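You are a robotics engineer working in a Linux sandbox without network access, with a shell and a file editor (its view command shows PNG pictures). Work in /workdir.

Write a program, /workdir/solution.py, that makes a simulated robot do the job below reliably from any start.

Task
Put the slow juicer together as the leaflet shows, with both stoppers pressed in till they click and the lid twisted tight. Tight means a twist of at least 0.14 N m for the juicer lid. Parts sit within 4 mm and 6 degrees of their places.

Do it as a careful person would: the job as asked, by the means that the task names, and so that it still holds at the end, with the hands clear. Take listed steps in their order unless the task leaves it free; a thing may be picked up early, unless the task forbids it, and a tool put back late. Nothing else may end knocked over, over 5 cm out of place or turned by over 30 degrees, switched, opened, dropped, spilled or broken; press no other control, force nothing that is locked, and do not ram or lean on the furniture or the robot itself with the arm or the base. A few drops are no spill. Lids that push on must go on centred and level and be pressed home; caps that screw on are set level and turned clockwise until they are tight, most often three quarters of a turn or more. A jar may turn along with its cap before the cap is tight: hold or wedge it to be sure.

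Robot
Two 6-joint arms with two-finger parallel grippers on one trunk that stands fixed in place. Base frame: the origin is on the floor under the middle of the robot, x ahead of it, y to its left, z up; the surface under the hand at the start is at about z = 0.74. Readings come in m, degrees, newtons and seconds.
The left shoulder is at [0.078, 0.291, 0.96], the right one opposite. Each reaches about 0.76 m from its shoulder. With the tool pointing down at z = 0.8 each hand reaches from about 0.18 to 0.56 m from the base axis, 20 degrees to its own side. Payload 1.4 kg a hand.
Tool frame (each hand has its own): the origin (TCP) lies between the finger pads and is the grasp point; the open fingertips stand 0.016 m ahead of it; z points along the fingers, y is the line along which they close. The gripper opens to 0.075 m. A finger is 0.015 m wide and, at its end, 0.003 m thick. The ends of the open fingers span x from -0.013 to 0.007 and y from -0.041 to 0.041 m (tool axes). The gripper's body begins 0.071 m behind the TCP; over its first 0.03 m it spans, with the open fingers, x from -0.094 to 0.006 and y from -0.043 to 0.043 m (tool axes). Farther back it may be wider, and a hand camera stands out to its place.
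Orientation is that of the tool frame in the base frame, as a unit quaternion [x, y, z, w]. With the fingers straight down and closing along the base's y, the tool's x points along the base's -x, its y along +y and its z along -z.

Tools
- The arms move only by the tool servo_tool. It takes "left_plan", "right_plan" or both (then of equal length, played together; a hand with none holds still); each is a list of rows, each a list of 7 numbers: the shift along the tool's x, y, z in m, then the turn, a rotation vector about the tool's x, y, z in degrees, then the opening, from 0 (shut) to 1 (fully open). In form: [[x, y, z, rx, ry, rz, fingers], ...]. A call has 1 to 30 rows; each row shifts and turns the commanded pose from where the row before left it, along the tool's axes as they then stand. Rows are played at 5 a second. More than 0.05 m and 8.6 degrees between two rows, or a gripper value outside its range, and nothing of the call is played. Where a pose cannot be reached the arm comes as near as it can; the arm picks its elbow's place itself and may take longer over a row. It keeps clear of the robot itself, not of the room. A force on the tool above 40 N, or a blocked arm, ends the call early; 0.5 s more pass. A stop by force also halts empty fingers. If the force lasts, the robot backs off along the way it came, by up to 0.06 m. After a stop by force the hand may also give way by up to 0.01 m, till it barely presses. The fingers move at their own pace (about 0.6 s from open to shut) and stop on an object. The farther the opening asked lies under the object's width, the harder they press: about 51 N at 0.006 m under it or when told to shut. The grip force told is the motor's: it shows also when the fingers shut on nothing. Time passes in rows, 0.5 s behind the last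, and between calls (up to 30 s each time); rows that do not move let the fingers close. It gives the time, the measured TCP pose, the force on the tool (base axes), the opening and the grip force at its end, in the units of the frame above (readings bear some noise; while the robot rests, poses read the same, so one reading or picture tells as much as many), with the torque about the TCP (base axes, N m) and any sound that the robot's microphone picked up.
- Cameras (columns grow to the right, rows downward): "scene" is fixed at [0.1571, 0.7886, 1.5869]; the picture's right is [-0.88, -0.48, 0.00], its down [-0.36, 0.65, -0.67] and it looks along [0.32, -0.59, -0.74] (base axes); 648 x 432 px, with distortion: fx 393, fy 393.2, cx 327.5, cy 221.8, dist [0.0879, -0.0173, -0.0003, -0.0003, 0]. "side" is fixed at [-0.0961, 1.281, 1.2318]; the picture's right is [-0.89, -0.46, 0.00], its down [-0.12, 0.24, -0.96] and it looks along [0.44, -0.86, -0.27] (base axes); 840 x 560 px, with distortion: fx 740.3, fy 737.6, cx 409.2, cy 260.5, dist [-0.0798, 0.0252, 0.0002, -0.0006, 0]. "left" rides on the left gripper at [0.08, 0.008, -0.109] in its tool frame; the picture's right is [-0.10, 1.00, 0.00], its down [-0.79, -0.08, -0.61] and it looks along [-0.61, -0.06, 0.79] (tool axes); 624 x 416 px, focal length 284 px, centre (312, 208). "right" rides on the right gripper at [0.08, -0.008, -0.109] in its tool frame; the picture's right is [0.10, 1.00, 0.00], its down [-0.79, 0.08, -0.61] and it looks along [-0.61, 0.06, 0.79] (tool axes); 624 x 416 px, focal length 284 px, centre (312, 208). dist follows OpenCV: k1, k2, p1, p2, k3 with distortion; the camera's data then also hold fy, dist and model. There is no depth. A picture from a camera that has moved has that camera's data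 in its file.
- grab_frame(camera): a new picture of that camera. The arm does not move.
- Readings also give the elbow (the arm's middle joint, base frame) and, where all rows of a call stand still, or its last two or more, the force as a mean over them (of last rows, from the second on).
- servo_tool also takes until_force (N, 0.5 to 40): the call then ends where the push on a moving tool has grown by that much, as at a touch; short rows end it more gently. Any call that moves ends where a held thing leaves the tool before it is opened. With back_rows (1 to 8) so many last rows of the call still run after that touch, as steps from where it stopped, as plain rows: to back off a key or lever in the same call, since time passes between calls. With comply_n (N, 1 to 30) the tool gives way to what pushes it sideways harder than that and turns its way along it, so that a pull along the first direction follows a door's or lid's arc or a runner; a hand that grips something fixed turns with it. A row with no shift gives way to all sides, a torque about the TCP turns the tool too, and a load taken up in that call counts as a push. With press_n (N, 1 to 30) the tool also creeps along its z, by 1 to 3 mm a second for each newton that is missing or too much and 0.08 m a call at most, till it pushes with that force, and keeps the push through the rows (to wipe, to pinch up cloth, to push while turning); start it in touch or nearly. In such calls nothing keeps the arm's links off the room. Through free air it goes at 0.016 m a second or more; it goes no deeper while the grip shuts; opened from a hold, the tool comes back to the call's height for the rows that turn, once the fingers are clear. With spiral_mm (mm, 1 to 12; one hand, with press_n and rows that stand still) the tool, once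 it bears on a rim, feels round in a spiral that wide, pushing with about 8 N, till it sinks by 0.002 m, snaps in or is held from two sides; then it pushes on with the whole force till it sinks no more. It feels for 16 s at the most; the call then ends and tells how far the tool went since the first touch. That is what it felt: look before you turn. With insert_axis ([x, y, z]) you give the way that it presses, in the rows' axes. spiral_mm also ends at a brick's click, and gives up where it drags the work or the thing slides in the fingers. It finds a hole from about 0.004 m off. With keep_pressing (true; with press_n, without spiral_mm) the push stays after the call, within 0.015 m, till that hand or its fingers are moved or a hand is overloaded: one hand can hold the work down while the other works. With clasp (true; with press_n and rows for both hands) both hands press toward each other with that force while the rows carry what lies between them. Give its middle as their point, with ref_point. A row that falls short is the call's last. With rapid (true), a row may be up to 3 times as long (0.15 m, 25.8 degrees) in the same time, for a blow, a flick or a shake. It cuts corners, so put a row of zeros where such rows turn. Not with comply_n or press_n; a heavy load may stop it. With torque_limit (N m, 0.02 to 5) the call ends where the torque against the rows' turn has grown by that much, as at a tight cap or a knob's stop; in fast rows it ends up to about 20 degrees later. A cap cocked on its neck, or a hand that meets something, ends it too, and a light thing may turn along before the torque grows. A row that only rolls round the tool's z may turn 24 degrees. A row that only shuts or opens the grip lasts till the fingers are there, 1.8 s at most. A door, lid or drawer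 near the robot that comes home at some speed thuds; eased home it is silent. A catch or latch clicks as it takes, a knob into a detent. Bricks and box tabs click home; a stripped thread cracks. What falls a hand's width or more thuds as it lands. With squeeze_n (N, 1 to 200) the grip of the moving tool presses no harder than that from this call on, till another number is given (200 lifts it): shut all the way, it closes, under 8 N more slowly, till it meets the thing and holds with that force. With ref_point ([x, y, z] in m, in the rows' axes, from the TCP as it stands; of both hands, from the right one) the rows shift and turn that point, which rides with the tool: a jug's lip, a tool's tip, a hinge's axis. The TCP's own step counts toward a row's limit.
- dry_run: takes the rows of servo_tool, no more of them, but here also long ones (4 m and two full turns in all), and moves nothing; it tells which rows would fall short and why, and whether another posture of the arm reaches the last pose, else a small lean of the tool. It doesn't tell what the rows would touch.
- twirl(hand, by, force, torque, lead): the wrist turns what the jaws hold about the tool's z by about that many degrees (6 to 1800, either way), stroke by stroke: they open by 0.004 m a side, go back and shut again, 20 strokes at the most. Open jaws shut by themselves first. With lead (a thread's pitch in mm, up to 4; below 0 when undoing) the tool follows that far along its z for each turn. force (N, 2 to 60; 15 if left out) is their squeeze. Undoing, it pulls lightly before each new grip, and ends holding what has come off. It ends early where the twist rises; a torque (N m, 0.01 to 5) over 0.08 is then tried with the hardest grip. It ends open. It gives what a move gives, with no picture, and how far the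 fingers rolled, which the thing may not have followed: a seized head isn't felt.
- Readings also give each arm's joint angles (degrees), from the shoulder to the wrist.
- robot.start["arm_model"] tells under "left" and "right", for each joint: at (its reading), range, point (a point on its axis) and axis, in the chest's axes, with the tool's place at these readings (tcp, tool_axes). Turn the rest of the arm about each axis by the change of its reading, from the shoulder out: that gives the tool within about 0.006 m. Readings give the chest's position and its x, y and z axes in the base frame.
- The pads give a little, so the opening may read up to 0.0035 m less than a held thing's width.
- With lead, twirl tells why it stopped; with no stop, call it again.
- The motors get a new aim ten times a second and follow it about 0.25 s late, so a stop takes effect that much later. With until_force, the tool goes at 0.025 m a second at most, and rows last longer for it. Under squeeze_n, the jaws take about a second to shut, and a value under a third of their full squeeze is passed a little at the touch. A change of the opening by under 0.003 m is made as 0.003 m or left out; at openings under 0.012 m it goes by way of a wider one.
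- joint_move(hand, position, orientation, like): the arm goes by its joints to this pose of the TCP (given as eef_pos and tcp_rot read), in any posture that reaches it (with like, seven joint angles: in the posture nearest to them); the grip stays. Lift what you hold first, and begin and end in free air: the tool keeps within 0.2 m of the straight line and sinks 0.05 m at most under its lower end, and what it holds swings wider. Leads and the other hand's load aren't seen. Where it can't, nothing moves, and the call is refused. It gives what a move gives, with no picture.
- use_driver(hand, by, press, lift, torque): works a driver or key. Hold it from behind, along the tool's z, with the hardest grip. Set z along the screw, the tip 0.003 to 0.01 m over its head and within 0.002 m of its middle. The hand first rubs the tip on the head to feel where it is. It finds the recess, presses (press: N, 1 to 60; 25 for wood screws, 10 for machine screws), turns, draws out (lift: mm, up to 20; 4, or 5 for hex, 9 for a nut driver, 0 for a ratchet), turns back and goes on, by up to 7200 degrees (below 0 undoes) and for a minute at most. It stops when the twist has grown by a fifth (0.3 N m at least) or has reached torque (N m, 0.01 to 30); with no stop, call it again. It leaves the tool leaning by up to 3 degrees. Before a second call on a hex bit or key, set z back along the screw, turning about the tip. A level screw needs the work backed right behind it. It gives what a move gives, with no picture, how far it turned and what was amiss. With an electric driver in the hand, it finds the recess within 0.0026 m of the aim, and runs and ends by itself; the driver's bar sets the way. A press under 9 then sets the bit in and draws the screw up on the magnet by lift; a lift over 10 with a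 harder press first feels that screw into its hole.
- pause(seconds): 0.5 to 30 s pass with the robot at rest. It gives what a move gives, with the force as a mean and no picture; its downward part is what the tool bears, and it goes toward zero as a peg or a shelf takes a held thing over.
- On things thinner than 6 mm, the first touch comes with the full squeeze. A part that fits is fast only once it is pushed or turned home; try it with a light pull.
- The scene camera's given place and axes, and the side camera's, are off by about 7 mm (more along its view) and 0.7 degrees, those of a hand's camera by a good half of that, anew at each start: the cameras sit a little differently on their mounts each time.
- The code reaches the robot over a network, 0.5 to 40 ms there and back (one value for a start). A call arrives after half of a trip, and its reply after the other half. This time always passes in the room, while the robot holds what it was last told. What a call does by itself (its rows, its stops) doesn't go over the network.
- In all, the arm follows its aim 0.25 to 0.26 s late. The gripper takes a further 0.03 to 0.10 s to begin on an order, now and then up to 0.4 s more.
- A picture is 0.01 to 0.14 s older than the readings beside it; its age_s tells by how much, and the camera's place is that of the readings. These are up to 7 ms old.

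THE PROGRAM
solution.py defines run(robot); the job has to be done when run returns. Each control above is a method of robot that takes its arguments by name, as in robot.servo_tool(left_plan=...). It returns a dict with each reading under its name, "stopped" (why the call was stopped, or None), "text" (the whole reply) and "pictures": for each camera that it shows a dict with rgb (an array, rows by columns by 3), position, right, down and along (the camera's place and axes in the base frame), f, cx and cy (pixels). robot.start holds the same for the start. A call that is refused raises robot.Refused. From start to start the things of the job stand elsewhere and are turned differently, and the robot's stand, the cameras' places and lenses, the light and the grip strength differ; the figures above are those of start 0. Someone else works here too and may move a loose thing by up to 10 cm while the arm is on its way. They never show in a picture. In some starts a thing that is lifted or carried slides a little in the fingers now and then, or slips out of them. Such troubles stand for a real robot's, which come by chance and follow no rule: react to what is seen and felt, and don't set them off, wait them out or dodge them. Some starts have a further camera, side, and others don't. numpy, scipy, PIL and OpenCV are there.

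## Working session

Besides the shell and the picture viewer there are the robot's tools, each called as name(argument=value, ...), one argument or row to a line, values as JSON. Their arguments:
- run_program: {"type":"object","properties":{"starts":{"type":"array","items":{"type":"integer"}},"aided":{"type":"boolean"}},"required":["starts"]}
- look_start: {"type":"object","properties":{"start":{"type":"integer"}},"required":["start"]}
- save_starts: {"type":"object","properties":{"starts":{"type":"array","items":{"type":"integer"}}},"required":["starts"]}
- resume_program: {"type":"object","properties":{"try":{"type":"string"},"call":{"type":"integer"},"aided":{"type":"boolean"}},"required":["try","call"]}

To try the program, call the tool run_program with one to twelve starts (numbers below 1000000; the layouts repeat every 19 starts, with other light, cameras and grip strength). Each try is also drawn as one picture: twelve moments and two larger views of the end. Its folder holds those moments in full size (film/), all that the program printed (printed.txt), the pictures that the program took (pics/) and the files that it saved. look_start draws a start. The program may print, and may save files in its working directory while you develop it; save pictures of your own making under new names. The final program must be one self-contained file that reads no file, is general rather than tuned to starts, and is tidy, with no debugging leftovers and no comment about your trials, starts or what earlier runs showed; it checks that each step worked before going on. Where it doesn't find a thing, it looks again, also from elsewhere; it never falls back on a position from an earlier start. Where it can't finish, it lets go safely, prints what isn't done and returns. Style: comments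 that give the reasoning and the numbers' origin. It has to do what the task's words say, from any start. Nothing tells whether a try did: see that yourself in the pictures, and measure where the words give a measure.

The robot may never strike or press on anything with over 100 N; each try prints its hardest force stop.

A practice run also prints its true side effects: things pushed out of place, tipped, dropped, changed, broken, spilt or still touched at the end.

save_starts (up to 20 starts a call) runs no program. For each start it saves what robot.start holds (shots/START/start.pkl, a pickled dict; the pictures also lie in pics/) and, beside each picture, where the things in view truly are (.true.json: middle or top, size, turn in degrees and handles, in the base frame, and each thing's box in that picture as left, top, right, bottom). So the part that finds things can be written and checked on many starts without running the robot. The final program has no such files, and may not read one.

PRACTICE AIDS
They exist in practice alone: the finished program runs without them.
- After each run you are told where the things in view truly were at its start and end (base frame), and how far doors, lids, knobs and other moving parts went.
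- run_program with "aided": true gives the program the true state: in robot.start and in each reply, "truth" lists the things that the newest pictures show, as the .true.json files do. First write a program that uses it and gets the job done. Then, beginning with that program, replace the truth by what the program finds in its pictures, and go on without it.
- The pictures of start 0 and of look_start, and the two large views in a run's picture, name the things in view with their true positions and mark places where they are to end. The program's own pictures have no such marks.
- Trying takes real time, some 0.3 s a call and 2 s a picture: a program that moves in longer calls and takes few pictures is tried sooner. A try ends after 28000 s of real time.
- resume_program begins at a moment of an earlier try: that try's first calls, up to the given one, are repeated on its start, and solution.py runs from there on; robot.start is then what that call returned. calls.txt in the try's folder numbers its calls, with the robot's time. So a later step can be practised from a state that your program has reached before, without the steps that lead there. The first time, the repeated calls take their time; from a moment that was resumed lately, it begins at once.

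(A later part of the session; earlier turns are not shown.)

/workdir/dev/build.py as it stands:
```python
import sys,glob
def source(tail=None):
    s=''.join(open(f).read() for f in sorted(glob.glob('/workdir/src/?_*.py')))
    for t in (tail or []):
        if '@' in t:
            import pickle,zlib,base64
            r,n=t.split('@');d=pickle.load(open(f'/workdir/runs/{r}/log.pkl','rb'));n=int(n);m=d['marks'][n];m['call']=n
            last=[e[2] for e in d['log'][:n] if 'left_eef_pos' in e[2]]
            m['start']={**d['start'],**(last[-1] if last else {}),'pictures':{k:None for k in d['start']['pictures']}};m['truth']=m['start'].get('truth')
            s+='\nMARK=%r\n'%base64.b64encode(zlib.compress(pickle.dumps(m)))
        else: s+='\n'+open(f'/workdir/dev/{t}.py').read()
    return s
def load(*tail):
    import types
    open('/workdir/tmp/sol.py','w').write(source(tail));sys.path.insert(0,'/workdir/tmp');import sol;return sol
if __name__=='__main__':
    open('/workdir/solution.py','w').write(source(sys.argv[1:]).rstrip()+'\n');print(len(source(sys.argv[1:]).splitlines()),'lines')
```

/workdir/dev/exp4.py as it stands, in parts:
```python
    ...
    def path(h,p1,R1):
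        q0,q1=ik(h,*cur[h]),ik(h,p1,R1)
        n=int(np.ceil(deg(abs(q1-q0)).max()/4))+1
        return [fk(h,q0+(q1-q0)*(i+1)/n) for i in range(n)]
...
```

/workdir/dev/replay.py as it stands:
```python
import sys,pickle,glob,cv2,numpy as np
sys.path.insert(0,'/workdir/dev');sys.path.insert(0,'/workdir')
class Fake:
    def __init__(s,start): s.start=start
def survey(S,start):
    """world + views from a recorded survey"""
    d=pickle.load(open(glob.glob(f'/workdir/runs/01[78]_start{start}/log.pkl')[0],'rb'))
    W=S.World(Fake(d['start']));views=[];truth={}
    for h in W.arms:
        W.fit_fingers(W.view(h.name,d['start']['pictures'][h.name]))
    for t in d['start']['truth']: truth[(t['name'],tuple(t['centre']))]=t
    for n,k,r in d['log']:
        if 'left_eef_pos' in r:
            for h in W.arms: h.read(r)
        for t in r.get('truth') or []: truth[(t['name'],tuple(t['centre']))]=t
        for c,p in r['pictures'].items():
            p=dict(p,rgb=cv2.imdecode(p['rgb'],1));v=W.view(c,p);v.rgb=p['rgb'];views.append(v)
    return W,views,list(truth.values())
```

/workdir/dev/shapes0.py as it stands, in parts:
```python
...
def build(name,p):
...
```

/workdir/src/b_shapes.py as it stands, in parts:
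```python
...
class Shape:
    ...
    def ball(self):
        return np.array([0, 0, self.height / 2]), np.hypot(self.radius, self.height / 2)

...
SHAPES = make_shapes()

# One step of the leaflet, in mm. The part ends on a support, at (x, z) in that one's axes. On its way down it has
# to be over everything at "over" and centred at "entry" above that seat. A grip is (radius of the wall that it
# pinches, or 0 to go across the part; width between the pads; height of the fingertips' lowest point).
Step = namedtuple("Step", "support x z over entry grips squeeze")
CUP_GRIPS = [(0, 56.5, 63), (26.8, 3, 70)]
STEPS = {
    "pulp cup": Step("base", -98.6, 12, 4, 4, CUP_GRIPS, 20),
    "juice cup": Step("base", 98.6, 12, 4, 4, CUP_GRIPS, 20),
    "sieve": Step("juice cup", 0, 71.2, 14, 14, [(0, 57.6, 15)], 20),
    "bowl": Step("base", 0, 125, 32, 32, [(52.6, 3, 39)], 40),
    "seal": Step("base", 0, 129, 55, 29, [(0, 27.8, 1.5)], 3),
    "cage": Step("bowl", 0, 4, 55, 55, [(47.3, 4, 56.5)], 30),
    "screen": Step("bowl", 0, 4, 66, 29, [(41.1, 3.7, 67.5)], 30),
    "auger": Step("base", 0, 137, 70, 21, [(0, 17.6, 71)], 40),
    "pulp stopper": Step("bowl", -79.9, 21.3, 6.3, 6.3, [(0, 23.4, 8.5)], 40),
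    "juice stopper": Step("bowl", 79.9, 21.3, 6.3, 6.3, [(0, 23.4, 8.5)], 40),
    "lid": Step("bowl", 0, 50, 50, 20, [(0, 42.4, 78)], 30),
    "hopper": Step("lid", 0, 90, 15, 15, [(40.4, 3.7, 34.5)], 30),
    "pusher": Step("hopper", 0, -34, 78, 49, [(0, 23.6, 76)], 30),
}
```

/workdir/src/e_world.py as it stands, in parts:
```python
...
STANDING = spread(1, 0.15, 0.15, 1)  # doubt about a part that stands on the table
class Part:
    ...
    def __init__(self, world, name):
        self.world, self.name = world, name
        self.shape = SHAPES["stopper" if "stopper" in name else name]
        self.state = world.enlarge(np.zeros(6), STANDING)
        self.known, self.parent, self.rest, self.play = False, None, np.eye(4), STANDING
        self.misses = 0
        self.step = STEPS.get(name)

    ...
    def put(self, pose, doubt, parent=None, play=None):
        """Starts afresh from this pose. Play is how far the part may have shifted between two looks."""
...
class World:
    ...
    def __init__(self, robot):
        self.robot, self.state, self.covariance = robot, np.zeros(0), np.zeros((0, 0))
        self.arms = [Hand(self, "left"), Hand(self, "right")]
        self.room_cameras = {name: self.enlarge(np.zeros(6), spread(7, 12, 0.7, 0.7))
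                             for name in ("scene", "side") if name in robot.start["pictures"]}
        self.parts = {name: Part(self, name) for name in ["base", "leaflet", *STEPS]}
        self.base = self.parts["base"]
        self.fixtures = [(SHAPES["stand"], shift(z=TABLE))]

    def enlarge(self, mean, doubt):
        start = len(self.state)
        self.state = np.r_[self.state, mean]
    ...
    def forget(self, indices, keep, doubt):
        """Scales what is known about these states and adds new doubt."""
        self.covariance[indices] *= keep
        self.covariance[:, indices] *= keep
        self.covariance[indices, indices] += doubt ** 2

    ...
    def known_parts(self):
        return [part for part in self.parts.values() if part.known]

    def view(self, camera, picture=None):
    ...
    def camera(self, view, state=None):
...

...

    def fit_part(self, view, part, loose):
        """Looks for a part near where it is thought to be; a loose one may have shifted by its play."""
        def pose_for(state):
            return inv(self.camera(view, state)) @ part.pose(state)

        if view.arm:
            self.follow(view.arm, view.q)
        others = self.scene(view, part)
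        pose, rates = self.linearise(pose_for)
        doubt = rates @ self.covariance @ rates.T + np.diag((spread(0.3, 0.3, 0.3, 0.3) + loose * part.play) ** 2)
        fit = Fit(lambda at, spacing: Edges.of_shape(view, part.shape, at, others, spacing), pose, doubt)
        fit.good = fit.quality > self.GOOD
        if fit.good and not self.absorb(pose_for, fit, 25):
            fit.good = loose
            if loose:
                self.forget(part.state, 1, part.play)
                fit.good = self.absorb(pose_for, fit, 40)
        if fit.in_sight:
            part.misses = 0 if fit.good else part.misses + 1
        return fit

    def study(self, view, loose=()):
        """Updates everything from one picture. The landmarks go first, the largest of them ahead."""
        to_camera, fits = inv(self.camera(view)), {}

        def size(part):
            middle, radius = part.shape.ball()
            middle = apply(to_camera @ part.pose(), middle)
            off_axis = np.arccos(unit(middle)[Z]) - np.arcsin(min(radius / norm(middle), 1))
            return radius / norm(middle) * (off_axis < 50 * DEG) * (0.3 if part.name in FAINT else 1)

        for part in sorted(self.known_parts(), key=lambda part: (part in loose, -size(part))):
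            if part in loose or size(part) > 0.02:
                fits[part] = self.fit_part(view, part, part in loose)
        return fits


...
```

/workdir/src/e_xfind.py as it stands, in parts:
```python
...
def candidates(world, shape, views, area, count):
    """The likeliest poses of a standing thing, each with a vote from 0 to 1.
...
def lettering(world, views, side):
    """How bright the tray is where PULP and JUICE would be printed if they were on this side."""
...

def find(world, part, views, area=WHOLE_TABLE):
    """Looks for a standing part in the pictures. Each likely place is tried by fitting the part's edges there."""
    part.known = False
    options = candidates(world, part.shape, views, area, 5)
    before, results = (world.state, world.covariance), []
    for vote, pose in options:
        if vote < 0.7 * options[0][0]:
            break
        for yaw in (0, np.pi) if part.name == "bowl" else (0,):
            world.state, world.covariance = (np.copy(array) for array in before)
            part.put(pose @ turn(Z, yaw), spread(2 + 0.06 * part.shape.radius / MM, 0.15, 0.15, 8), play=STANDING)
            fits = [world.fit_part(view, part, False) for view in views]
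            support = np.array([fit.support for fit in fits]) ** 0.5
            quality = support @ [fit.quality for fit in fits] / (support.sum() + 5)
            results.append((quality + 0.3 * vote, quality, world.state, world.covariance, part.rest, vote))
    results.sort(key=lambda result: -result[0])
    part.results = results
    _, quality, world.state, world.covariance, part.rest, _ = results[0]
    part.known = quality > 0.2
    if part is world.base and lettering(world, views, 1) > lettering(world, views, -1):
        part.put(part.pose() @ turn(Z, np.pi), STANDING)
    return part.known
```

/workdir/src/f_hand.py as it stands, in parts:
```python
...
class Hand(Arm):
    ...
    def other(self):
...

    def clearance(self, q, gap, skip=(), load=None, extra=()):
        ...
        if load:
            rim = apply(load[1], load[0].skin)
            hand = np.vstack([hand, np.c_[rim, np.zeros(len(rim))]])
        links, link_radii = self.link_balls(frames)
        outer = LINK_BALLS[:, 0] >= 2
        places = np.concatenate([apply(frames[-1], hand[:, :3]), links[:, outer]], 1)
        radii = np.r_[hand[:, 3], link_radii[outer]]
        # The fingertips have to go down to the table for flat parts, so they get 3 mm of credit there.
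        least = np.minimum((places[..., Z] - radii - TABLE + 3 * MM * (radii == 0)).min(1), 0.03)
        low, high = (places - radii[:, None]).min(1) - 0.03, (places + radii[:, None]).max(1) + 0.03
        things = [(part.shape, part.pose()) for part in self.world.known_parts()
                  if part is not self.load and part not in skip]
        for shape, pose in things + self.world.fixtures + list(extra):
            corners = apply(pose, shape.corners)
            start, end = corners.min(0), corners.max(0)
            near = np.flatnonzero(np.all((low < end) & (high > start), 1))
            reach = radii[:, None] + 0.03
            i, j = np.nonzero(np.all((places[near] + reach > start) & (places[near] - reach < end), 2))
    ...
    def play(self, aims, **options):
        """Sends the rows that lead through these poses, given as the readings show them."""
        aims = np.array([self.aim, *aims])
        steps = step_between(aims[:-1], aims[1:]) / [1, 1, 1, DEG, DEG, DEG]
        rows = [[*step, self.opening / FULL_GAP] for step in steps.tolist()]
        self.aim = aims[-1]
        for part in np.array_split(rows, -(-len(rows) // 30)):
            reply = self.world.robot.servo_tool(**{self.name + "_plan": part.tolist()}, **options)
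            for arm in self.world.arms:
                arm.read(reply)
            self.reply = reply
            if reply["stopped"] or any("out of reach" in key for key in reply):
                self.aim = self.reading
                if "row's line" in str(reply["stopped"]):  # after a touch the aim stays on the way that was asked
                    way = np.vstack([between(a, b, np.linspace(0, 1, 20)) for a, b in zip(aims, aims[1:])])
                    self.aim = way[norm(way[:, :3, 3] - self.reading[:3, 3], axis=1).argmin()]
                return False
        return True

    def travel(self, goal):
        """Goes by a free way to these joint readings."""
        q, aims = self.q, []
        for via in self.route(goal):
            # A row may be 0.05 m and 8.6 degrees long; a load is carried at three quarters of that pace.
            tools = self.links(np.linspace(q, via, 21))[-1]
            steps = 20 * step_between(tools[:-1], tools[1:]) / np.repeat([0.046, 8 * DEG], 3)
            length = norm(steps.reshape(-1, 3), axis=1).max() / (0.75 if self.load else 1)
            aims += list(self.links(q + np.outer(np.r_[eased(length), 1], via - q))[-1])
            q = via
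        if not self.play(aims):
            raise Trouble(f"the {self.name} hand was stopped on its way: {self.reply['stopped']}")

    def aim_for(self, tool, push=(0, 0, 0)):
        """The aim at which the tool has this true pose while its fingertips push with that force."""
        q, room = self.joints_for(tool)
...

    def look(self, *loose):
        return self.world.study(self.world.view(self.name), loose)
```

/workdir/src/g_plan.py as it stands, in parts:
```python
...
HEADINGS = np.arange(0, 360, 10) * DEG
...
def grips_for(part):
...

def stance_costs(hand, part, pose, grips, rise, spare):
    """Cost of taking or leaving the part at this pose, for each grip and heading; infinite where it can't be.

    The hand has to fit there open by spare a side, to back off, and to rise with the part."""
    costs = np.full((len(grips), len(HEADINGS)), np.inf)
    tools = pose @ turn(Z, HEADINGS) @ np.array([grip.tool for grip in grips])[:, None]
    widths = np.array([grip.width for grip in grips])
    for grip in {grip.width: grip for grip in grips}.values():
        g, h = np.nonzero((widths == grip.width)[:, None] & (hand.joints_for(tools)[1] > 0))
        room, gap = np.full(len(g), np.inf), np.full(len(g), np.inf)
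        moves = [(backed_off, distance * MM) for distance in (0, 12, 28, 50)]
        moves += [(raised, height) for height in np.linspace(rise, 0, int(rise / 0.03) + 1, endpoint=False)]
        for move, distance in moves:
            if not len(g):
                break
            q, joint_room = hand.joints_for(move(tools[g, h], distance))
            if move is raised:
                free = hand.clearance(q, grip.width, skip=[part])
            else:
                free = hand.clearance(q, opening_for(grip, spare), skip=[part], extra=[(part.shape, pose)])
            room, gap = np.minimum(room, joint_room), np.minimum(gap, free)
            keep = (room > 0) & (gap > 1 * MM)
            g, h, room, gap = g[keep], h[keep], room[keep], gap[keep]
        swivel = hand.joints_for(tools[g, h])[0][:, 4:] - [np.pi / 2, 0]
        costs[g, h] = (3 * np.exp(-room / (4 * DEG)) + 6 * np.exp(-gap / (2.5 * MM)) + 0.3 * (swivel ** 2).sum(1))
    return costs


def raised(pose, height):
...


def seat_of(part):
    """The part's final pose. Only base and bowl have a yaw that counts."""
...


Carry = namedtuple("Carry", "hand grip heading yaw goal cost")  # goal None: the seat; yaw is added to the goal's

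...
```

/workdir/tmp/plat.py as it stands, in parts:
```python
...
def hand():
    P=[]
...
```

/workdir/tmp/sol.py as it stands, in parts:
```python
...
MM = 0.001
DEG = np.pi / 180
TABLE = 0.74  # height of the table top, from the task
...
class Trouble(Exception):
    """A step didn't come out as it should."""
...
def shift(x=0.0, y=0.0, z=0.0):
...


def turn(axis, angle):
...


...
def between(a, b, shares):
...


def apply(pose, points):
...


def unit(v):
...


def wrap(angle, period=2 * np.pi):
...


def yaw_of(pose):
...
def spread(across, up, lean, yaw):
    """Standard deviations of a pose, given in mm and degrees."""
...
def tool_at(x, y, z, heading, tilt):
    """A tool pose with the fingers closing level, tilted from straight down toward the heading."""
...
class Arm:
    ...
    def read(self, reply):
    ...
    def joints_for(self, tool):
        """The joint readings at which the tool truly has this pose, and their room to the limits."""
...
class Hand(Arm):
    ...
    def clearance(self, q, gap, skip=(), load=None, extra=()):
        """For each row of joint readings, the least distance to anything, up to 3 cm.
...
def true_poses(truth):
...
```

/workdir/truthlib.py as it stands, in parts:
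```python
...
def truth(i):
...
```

View /workdir/tmp/a.png

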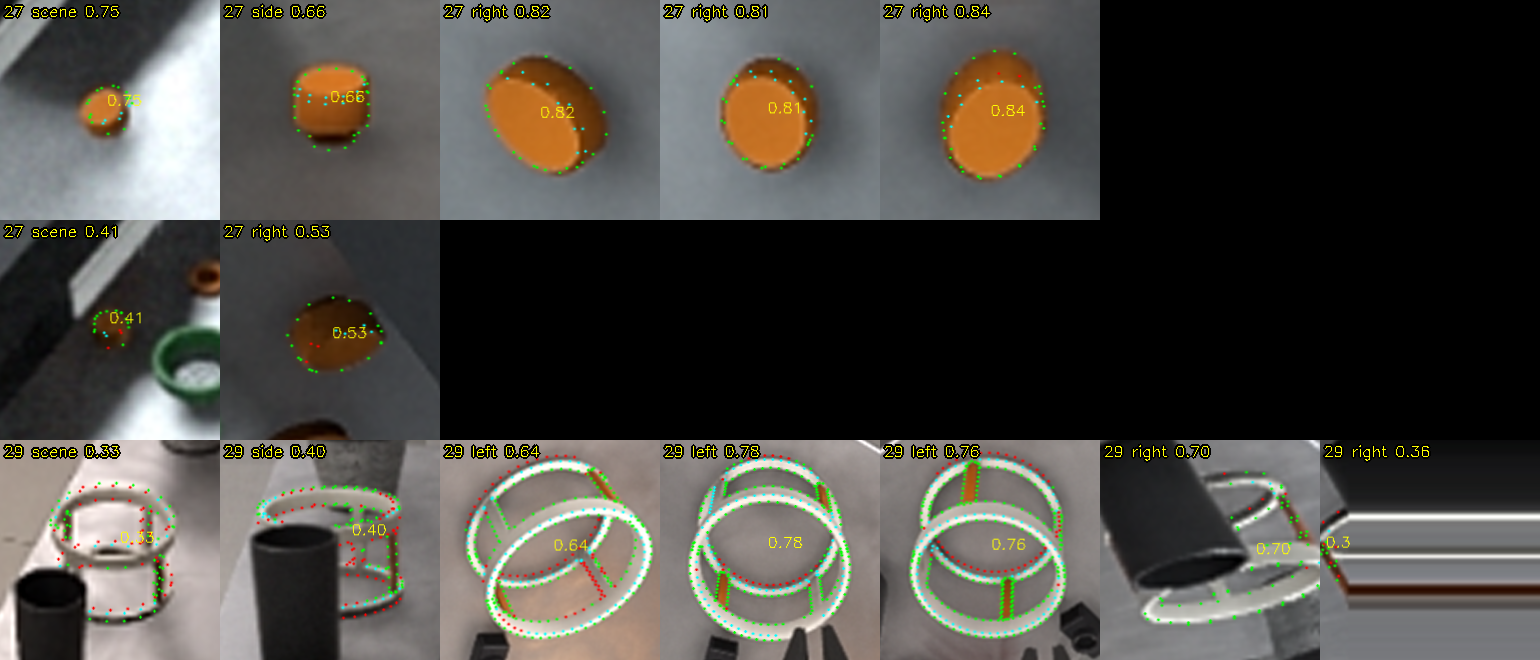

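```bash
cd /workdir; python3 - <<'EOF'
p='src/e_xfind.py';s=open(p).read()
i=s.index('def find(world')
s=s[:i]+'''def find(part, views, area, needed):
    """Looks for a standing part. Each likely place is tried by fitting the part's edges there in all pictures."""
    world, part.known = part.world, False
    options = candidates(world, part.shape, views, area, 5)
    before, trials = (world.state, world.covariance, part.rest, part.parent), []
    for vote, pose in (option for option in options if option[0] > 0.7 * options[0][0]):
        # The nearest pictures go first. The base has to start with the room cameras, as the arms still err.
        if part is not world.base:
            views = sorted(views, key=lambda view: norm(world.camera(view)[:3, 3] - pose[:3, 3]))
        for yaw in (0, np.pi) if part.name == "bowl" else (0,):
            world.state, world.covariance = (np.copy(array) for array in before[:2])
            part.put(pose @ turn(Z, yaw), spread(3 + 0.06 * part.shape.radius / MM, 0.15, 0.15, 8), play=STANDING)
            fits = [world.fit_part(view, part) for view in views]
            support = np.sqrt([fit.support for fit in fits])
            quality = support @ [fit.quality for fit in fits] / (support.sum() + 5)
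            if quality > needed:
                trials.append((quality + 0.3 * vote, (world.state, world.covariance, part.rest, None)))
    world.state, world.covariance, part.rest, part.parent = max([(0, before), *trials], key=lambda trial: trial[0])[1]
    part.known, part.misses = bool(trials), 0
    if part.known and part is world.base and lettering(world, views, 1) > lettering(world, views, -1):
        part.put(part.pose() @ turn(Z, np.pi), STANDING)
    return part.known
'''
open(p,'w').write(s)

p='src/e_world.py';s=open(p).read()
s=s.replace('''    def fit_part(self, view, part, loose):
        """Looks for a part near where it is thought to be; a loose one may have shifted by its play."""''','''    def fit_part(self, view, part, loose=0):
        """Looks for a part near where it is thought to be; it may have shifted by loose times its play."""''')
s=s.replace('''            fit.good = loose
            if loose:
                self.forget(part.state, 1, part.play)''','''            fit.good = False
            if loose:
                self.forget(part.state, 1, loose * part.play)''')
i=s.index('    def study(self')
s=s[:i]+'''    def study(self, view, watched=None):
        """Updates everything from one picture, the largest landmarks first. Tells if the watched part was seen."""
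        to_camera = inv(self.camera(view))

        def size(part):
            middle, radius = part.shape.ball()
            middle = apply(to_camera @ part.pose(), middle)
            off_axis = np.arccos(unit(middle)[Z]) - np.arcsin(min(radius / norm(middle), 1))
            return radius / norm(middle) * (off_axis < 50 * DEG) * (0.3 if part.name in FAINT else 1)

        for part in sorted(self.known_parts(), key=size, reverse=True):
            if part is not watched and size(part) > 0.02:
                self.fit_part(view, part)
        return watched is not None and any(self.fit_part(view, watched, loose).good for loose in (1, 3))


FAINT = ("juice cup", "bowl", "leaflet")  # poor landmarks: clear, or only roughly measured
'''
s=s.replace('''        self.fixtures = [(SHAPES["stand"], shift(z=TABLE))]
''','''        self.fixtures = [(SHAPES["stand"], shift(z=TABLE))]
        self.table = None  # an outline within which there surely is table
        self.clicks = 0
''')
s=s.replace('''        self.misses = 0
        self.step =''','''        self.misses, self.done = 0, False
        self.step =''')
open(p,'w').write(s)

p='src/f_hand.py';s=open(p).read()
s=s.replace('''        least = np.minimum((places[..., Z] - radii - TABLE + 3 * MM * (radii == 0)).min(1), 0.03)
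''','''        # While a part's place is unknown, all that is lower than the tallest loose part counts as taken.
        floor = TABLE + 0.11 * any(not self.world.parts[name].known for name in STEPS)
        least = np.minimum((places[..., Z] - radii - floor + 3 * MM * (radii == 0)).min(1), 0.03)
''')
s=s.replace('''            self.reply = reply
''','''            self.reply = reply
            self.world.clicks += "snap" in str(reply.get("heard"))
''')
s=s.replace('''            raise Trouble(f"the {self.name} hand was stopped on its way: {self.reply['stopped']}")
''','''            raise Trouble(f"the {self.name} hand was stopped on its way: {self.reply['stopped']}")
        # Rows are relative, so the aim is only reckoned. At rest in free air the reading tells about where it is.
        self.aim = between(self.aim, self.reading, 0.3)
''')
s=s.replace('''    def look(self, *loose):
        return self.world.study(self.world.view(self.name), loose)''','''    def look(self, watched=None):
        return self.world.study(self.world.view(self.name), watched)''')
open(p,'w').write(s)

p='src/b_shapes.py';s=open(p).read()
i=s.index('# One step of the leaflet')
s=s[:i]+'''# One step of the leaflet, in mm. The part ends on a support, at (x, z) in that one's axes. On its way down it has
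# to be over everything at "over" and centred at "entry" above that seat; at "rest" it stops unless it is pushed or
# turned. Its turn on the seat counts up to "period" degrees. A grip is (radius of the wall that it pinches, or 0 to
# go across the part; width between the pads; height of the fingertips' lowest point). The squeeze is in N.
Step = namedtuple("Step", "support x z over entry rest period grips squeeze")
CUP_GRIPS = [(0, 56.5, 63), (26.8, 3, 70)]
STEPS = {
    "pulp cup": Step("base", -98.6, 12, 4, 4, 0, 10, CUP_GRIPS, 20),
    "juice cup": Step("base", 98.6, 12, 4, 4, 0, 10, CUP_GRIPS, 20),
    "sieve": Step("juice cup", 0, 71.2, 14, 14, 0, 10, [(0, 57.6, 15)], 20),
    "bowl": Step("base", 0, 125, 32, 32, 0, 360, [(52.6, 3, 39)], 40),
    "seal": Step("base", 0, 129, 55, 29, 24, 10, [(0, 27.8, 1.5)], 2),  # more would press it oval
    "cage": Step("bowl", 0, 4, 55, 55, 0, 180, [(47.3, 4, 56.5)], 30),
    "screen": Step("bowl", 0, 4, 66, 29, 0, 10, [(41.1, 3.7, 67.5)], 30),
    "auger": Step("base", 0, 137, 70, 21, 15, 10, [(0, 17.6, 71)], 40),
    "pulp stopper": Step("bowl", -79.9, 21.3, 6.3, 6.3, 1, 10, [(0, 23.4, 8.5)], 40),
    "juice stopper": Step("bowl", 79.9, 21.3, 6.3, 6.3, 1, 10, [(0, 23.4, 8.5)], 40),
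    "lid": Step("bowl", 0, 50, 50, 20, 4, 10, [(0, 42.4, 78)], 30),
    "hopper": Step("lid", 0, 90, 15, 15, 0, 10, [(40.4, 3.7, 34.5)], 30),
    "pusher": Step("hopper", 0, -34, 78, 49, 0, 10, [(0, 23.6, 76)], 30),
}
TWISTED = ("auger", "lid")
'''
open(p,'w').write(s)

p='src/g_plan.py';s=open(p).read()
s=s.replace('''def stance_costs(hand, part, pose, grips, rise, spare):
    """Cost of taking or leaving the part at this pose, for each grip and heading; infinite where it can't be.

    The hand has to fit there open by spare a side, to back off, and to rise with the part."""''','''def stance_costs(hand, part, pose, grips, rise, spare, any_yaw=False):
    """Cost of taking or leaving the part at this pose, for each grip and heading; infinite where it can't be.

    The hand has to fit there open by spare a side, to back off, and to rise with the part."""
    itself = [] if any_yaw else [(part.shape, pose)]''')
s=s.replace("skip=[part], extra=[(part.shape, pose)])","skip=[part], extra=itself)")
i=s.index('Carry = namedtuple')
s=s[:i]+'''def offset_of(part):
    """Where the part's foot is from its seat, in the room's axes."""
    return part.pose()[:3, 3] - seat_of(part)[:3, 3]


def lift_for(part):
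    """How far the part has to go straight up to be free."""
    offset = offset_of(part)
    return max(0.04, (part.step.over + 15) * MM - offset[Z]) if norm(offset[:2]) < 0.02 else 0.04


def footprint(points):
    return cv2.convexHull(np.float32(points[:, :2]))


def free_spots(part, count):
    """Places on the table where the part has room, those first that both hands reach well."""
    world, spots = part.world, []
    things = [(other.shape, other.pose()) for other in world.known_parts() if other is not part] + world.fixtures
    taken = [footprint(apply(pose, shape.skin)) for shape, pose in things]
    for x in np.arange(0.22, 0.66, 0.02):
        for y in np.arange(-0.56, 0.57, 0.02):
            room = min(-cv2.pointPolygonTest(outline, (x, y), True) for outline in taken) - part.shape.radius
            if room > 12 * MM and cv2.pointPolygonTest(world.table, (x, y), True) > 0.5 * part.shape.radius:
                awkward = sorted(abs(norm(hand.shoulder[:2] - (x, y)) - 0.4) for hand in world.arms)
                spots.append((awkward[0] + 0.5 * awkward[1] - 2 * min(room, 0.06), x, y))
    chosen = []
    for _, *spot in sorted(spots):
        if len(chosen) < count and all(norm(np.subtract(spot, other)) > 0.05 for other in chosen):
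            chosen.append(spot)
    return [shift(*spot, TABLE) @ turn(Z, yaw_of(seat_of(part))) for spot in chosen]


class Carry(namedtuple("Carry", "cost hand grip heading yaw spot")):
    """Taking a part at a heading in its own axes, and leaving it turned by yaw on a spot, or else on its seat."""

    def grasp(self, part):
        return part.pose() @ turn(Z, self.heading) @ self.grip.tool

    def goal(self, part):
        return (seat_of(part) if self.spot is None else self.spot) @ turn(Z, self.yaw)

    def tool(self, part, height):
        """The tool's pose that puts the part, as it now lies in the hand, this far over the goal."""
        return raised(self.goal(part), height) @ inv(part.pose()) @ self.hand.pose()


def carries(part, grips, takes, leaves, spot=None):
    """The cheapest carry for each yaw, given each hand's stance costs at the two ends."""
    best, own = [], np.array([[grip.cost] for grip in grips])
    for k, yaw in enumerate(HEADINGS):
        total = own + np.array(takes) + np.roll(leaves, -k, -1)
        a, g, h = np.unravel_index(total.argmin(), total.shape)
        best.append(Carry(total[a, g, h], part.world.arms[a], grips[g], HEADINGS[h], yaw, spot))
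    return best


def cheapest(options):
    return min(options, key=lambda carry: carry.cost)


def plan_carry(part):
    """The carry to the seat or, if there is no good one, to a spot from which there is."""
    grips, hands, stride = grips_for(part), part.world.arms, part.step.period // 10
    here = [stance_costs(hand, part, part.pose(), grips, lift_for(part), 9 * MM) for hand in hands]
    seat = np.array([stance_costs(hand, part, seat_of(part), grips, (part.step.over + 15) * MM, 5 * MM) for hand in hands])
    if part.name in TWISTED:  # the more headings a grip has on the seat, the fewer strokes it takes
        seat += 20 / np.maximum(np.isfinite(seat).sum(-1, keepdims=True) - 1, 0.1)
    best = cheapest(carries(part, grips, here, seat)[::stride])
    own = np.array([[grip.cost] for grip in grips])
    second_carry = 3  # what one more carry is worth, in the units of the stance costs
    if np.isfinite(best.cost) and best.cost < (own + here).min() + (own + seat).min() + second_carry:
        return best
    for spot in free_spots(part, 10):
        there = [stance_costs(hand, part, spot, grips, 0.04, 9 * MM, any_yaw=True) for hand in hands]
        onward = np.array([carry.cost for carry in carries(part, grips, there, seat)])
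        for k, carry in enumerate(carries(part, grips, here, there, spot)):
            best = cheapest([best, carry._replace(cost=carry.cost + np.roll(onward, k)[::stride].min() + second_carry)])
    return best
'''
open(p,'w').write(s)
EOF
cat > dev/t4.py <<'EOF'
from replay import *
import build,time;S=build.load('aid');from sol import *
import truthlib
def world_for(i):
    d=pickle.load(open(glob.glob(f'/workdir/runs/01[78]_start{i+19}/log.pkl')[0],'rb'))
    W=World(Fake(d['start']));truth={(t['name'],tuple(t['centre'])):t for r in [d['start']]+[e[2] for e in d['log']] for t in r.get('truth') or []};truth=list(truth.values())
    for n,T in true_poses(truth).items(): W.parts[n].put(T,STANDING)
    for t in truth:
        if 'leaflet' in t['name']: W.parts['leaflet'].put(shift(*t['centre'][:2],TABLE)@turn(Z,t['yaw']*DEG)@shift(y=-.098)@SHAPES['leaflet'].stance,STANDING)
    for h in W.arms: h.q=h.joints_for(tool_at(.22,.5*h.side,1.02,30*DEG*h.side,15*DEG))[0]
    W.table=footprint(np.vstack([apply(p.pose(),p.shape.skin) for p in W.known_parts() if p.step]))
    return W
def tilt(c): return np.arccos(-c.grip.tool[2,2])/DEG
if __name__=='__main__':
  for i in map(int,sys.argv[1:]):
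    W=world_for(i);t0=time.time();line=''
    for n in STEPS:
        p=W.parts[n];line+=' '+n.replace(' ','')[:7]+':'
        for k in range(3):
            c=plan_carry(p)
            if not np.isfinite(c.cost): line+='XXX';break
            line+='%s%.0f/%.0f'%(c.hand.name[0],tilt(c),c.cost)
            if c.spot is None: break
            line+='>';p.put(c.goal(p),STANDING)
        p.put(seat_of(p),STANDING)
    print(i,'%.0fs'%(time.time()-t0),line,flush=True)
EOF
python3 -c "
import sys;sys.path.insert(0,'dev');import build;build.load('aid')"
(OMP_NUM_THREADS=1 timeout 560 python3 -W ignore dev/t4.py 0 1 2 3 4 5 6 7 8 9 > tmp/o1.txt 2>&1 &); sleep 3; OMP_NUM_THREADS=1 timeout 540 python3 -W ignore dev/t4.py 10 11 12 13 14 15 16 17 18 > tmp/o2.txt 2>&1; sleep 15; cat tmp/o1.txt tmp/o2.txt
```

```text
0 11s  pulpcup:l25/1 juicecu:r45/1 sieve:r45/1 bowl:l35/3 seal:l30/4 cage:l35/3 screen:l40/4 auger:l50/4 pulpsto:l30/1 juicest:r50/1 lid:l65/4 hopper:r25/5>l45/2 pusher:l55/2
1 20s  pulpcup:l25/1 juicecu:r25/7>l35/5 sieve:l35/1 bowl:l20/6>l20/2 seal:l25/3 cage:l30/3 screen:l35/4 auger:l55/3 pulpsto:l25/1 juicest:XXX lid:l55/4 hopper:r60/5 pusher:l55/2
2 9s  pulpcup:r20/1 juicecu:r25/1 sieve:r25/1 bowl:l20/2 seal:l25/3 cage:l25/3 screen:r40/4 auger:l45/3 pulpsto:r25/1 juicest:r20/1 lid:r50/3 hopper:r35/2 pusher:r45/1
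3 14s  pulpcup:l55/3 juicecu:r25/4>l40/1 sieve:l35/1 bowl:l35/2 seal:l35/4 cage:l40/3 screen:l45/4 auger:l65/4 pulpsto:r35/1 juicest:l30/1 lid:r75/5 hopper:r60/5 pusher:l65/2
4 8s  pulpcup:l35/1 juicecu:r25/1 sieve:r25/1 bowl:l20/2 seal:l25/3 cage:l30/2 screen:l35/4 auger:r55/3 pulpsto:l30/1 juicest:r30/1 lid:r55/4 hopper:r40/3 pusher:l55/2
5 23s  pulpcup:l15/1 juicecu:r25/4>l25/1 sieve:l25/1 bowl:l30/4 seal:r10/9>l25/3 cage:l25/3 screen:l25/4 auger:l50/3 pulpsto:l25/1 juicest:l25/1 lid:l45/3 hopper:r50/3 pusher:r65/2
6 8s  pulpcup:l35/1 juicecu:r35/1 sieve:r30/1 bowl:l40/4 seal:l35/4 cage:l40/3 screen:l45/4 auger:l65/4 pulpsto:l30/1 juicest:r35/2 lid:l70/4 hopper:r55/3 pusher:l60/2
7 8s  pulpcup:l40/1 juicecu:r25/1 sieve:r25/1 bowl:l25/2 seal:l30/4 cage:l35/3 screen:l35/4 auger:l55/3 pulpsto:l30/1 juicest:r30/1 lid:l65/4 hopper:r55/4 pusher:l55/2
8 10s  pulpcup:l25/1 juicecu:r40/1 sieve:l30/1 bowl:l20/2 seal:l25/3 cage:r30/2 screen:l30/4 auger:r50/3 pulpsto:l10/3 juicest:r20/2 lid:l50/3 hopper:r40/2 pusher:l50/1
9 16s  pulpcup:XXX juicecu:r35/1 sieve:r25/1 bowl:l50/7>l35/3 seal:r35/4 cage:l45/3 screen:l45/4 auger:l65/4 pulpsto:r50/3 juicest:r30/1 lid:r65/4 hopper:r50/3 pusher:r65/2
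10 17s  pulpcup:l25/1 juicecu:l35/4 sieve:l35/1 bowl:l20/5>l20/2 seal:l25/3 cage:l30/2 screen:l30/4 auger:l70/4 pulpsto:r40/1 juicest:XXX lid:l55/3 hopper:r25/5>l40/2 pusher:l50/1
11 7s  pulpcup:l25/1 juicecu:r25/1 sieve:r25/1 bowl:l20/2 seal:l25/3 cage:l30/3 screen:l30/4 auger:l50/3 pulpsto:l30/1 juicest:r30/1 lid:l60/3 hopper:r45/3 pusher:l50/1
12 20s  pulpcup:l50/9>l40/1 juicecu:r35/1 sieve:r40/1 bowl:l25/2 seal:l25/3 cage:l30/2 screen:l35/4 auger:l55/3 pulpsto:l40/1 juicest:l35/1 lid:l60/4 hopper:r30/5>l45/2 pusher:l55/2
13 9s  pulpcup:l35/1 juicecu:r35/1 sieve:r25/1 bowl:XXX seal:r50/11>r35/4 cage:l45/3 screen:l45/4 auger:l65/4 pulpsto:l30/1 juicest:r30/1 lid:r65/4 hopper:r50/3 pusher:r65/2
14 7s  pulpcup:l25/1 juicecu:r25/1 sieve:l25/1 bowl:l40/4 seal:r30/4 cage:l25/2 screen:l30/4 auger:l40/3 pulpsto:l30/1 juicest:r30/1 lid:l60/3 hopper:r45/2 pusher:l45/1
15 32s  pulpcup:l25/1 juicecu:XXX sieve:XXX bowl:l40/7>l40/4 seal:r25/11>l40/6 cage:l50/3 screen:l50/4 auger:l65/4 pulpsto:r35/1 juicest:XXX lid:l70/4 hopper:r25/6>l55/3 pusher:r75/3
16 8s  pulpcup:r60/2 juicecu:l50/2 sieve:l25/1 bowl:l25/2 seal:l25/3 cage:l30/2 screen:l35/4 auger:l55/3 pulpsto:l45/2 juicest:l30/1 lid:l60/4 hopper:l60/5 pusher:l55/2
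17 10s  pulpcup:l25/1 juicecu:r25/1 sieve:r25/1 bowl:l30/6>l30/3 seal:r25/3 cage:r35/3 screen:l35/4 auger:r45/3 pulpsto:r30/1 juicest:r30/1 lid:r50/3 hopper:r40/2 pusher:r45/1
18 10s  pulpcup:l25/1 juicecu:r25/2 sieve:l25/1 bowl:l20/2 seal:r40/5 cage:l25/3 screen:l30/4 auger:l50/3 pulpsto:l30/1 juicest:l35/1 lid:l55/3 hopper:r55/3 pusher:l50/1
```

```bash
cd /workdir; cat > dev/t5.py <<'EOF'
from t4 import *
def show(i,name):
    W=world_for(i)
    for n in STEPS:
        p=W.parts[n]
        if n==name: break
        p.put(seat_of(p),STANDING)
    print(i,name,'at',p.pose()[:2,3]*1000,'seat',seat_of(p)[:3,3]*1000,'base',W.base.pose()[:2,3]*1000,yaw_of(W.base.pose())/DEG)
    g=grips_for(p)
    for h in W.arms:
        for tag,pose,c in(('take',p.pose(),stance_costs(h,p,p.pose(),g,.04,9*MM)),('seat',seat_of(p),stance_costs(h,p,seat_of(p),g,(p.step.over+15)*MM,5*MM))):
            print('  ',h.name,tag,' '.join('%.0f:%d'%(np.arccos(-x.tool[2,2])/DEG,np.isfinite(r).sum()) for x,r in zip(g,c) if np.isfinite(r).any()))
    return W,p,g
if __name__=='__main__':
  for i in (1,10):
    W,p,g=show(i,'juice stopper');h=W.arms[0]
    for x in g[2:14]:
        T=seat_of(p)@turn(Z,HEADINGS)@x.tool;q,room=h.joints_for(T);cl=h.clearance(q,.0334,skip=[p])
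        print('   %.0f'%(np.arccos(-x.tool[2,2])/DEG),' '.join('%.0f:%.0f/%.0f'%(wrap(a+yaw_of(seat_of(p)))/DEG,r/DEG,c*1000) for a,r,c in zip(HEADINGS,room,cl) if r>0))
EOF
timeout 200 python3 -W ignore dev/t5.py
```

```text
1 juice stopper at [ 336. -148.] seat [629.6 108.  886.3] base [550. 101.] 5.0
   left take 10:2 5:2 0:3 5:3 10:16 15:17 20:17 25:17 30:17 35:11 40:9 45:9 50:9
   left seat 85:1
   right take 10:15 5:15 0:17 5:19 10:23 15:23 20:21 25:21 30:21 35:16 40:14 45:12 50:12
   right seat 
   0 
   5 
   10 
   15 
   20 
   25 
   30 
   35 5:5/1 -45:0/0 -35:12/1 -25:17/1 -15:17/0 -5:14/1
   40 5:26/1 15:16/0 -55:12/0 -45:24/0 -35:30/-1 -25:33/-2 -15:34/0 -5:31/0
   45 5:39/-0 15:31/-4 25:17/-5 -65:11/1 -55:28/0 -45:37/0 -35:42/-5 -25:45/-8 -15:45/-5 -5:43/-4
   50 5:48/-8 15:41/-12 25:29/-12 35:4/-14 -65:25/0 -55:39/0 -45:47/0 -35:52/-8 -25:54/-14 -15:55/-12 -5:53/-12
   55 5:57/-20 15:50/-17 25:39/-18 35:20/-16 -75:11/1 -65:35/0 -55:47/-1 -45:55/-1 -35:60/-8 -25:62/-16 -15:63/-18 -5:61/-17
10 juice stopper at [476.  17.] seat [628.6 177.  886.3] base [549. 170.] 5.0
   left take 10:1 5:5 0:13 5:20 10:16 15:16 20:12 25:12 30:11 35:11 40:11 45:9 50:8
   left seat 
   right take 10:6 5:6 0:6 5:6 10:21 15:18 20:15 25:15 30:14 35:14 40:13 45:11 50:9
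   right seat 
   0 
   5 
   10 
   15 
   20 
   25 
   30 5:8/4 -35:2/0 -25:10/0 -15:13/0 -5:12/2
   35 5:28/1 15:22/1 25:12/0 -45:17/0 -35:25/1 -25:30/1 -15:31/0 -5:31/1
   40 5:41/1 15:36/0 25:27/0 35:12/-2 -55:20/0 -45:32/0 -35:38/-1 -25:42/-2 -15:44/0 -5:43/0
   45 5:51/-0 15:46/-4 25:38/-5 35:26/-8 -65:15/1 -55:32/0 -45:42/0 -35:48/-5 -25:52/-8 -15:54/-5 -5:53/-4
   50 5:59/-8 15:54/-12 25:47/-12 35:35/-14 45:15/-8 -65:26/0 -55:41/0 -45:51/0 -35:57/-8 -25:61/-14 -15:62/-12 -5:62/-12
   55 5:67/-20 15:58/-17 25:49/-18 35:42/-16 45:25/-8 -75:4/1 -65:35/0 -55:45/-1 -45:53/-1 -35:62/-8 -25:68/-16 -15:70/-18 -5:69/-17
```

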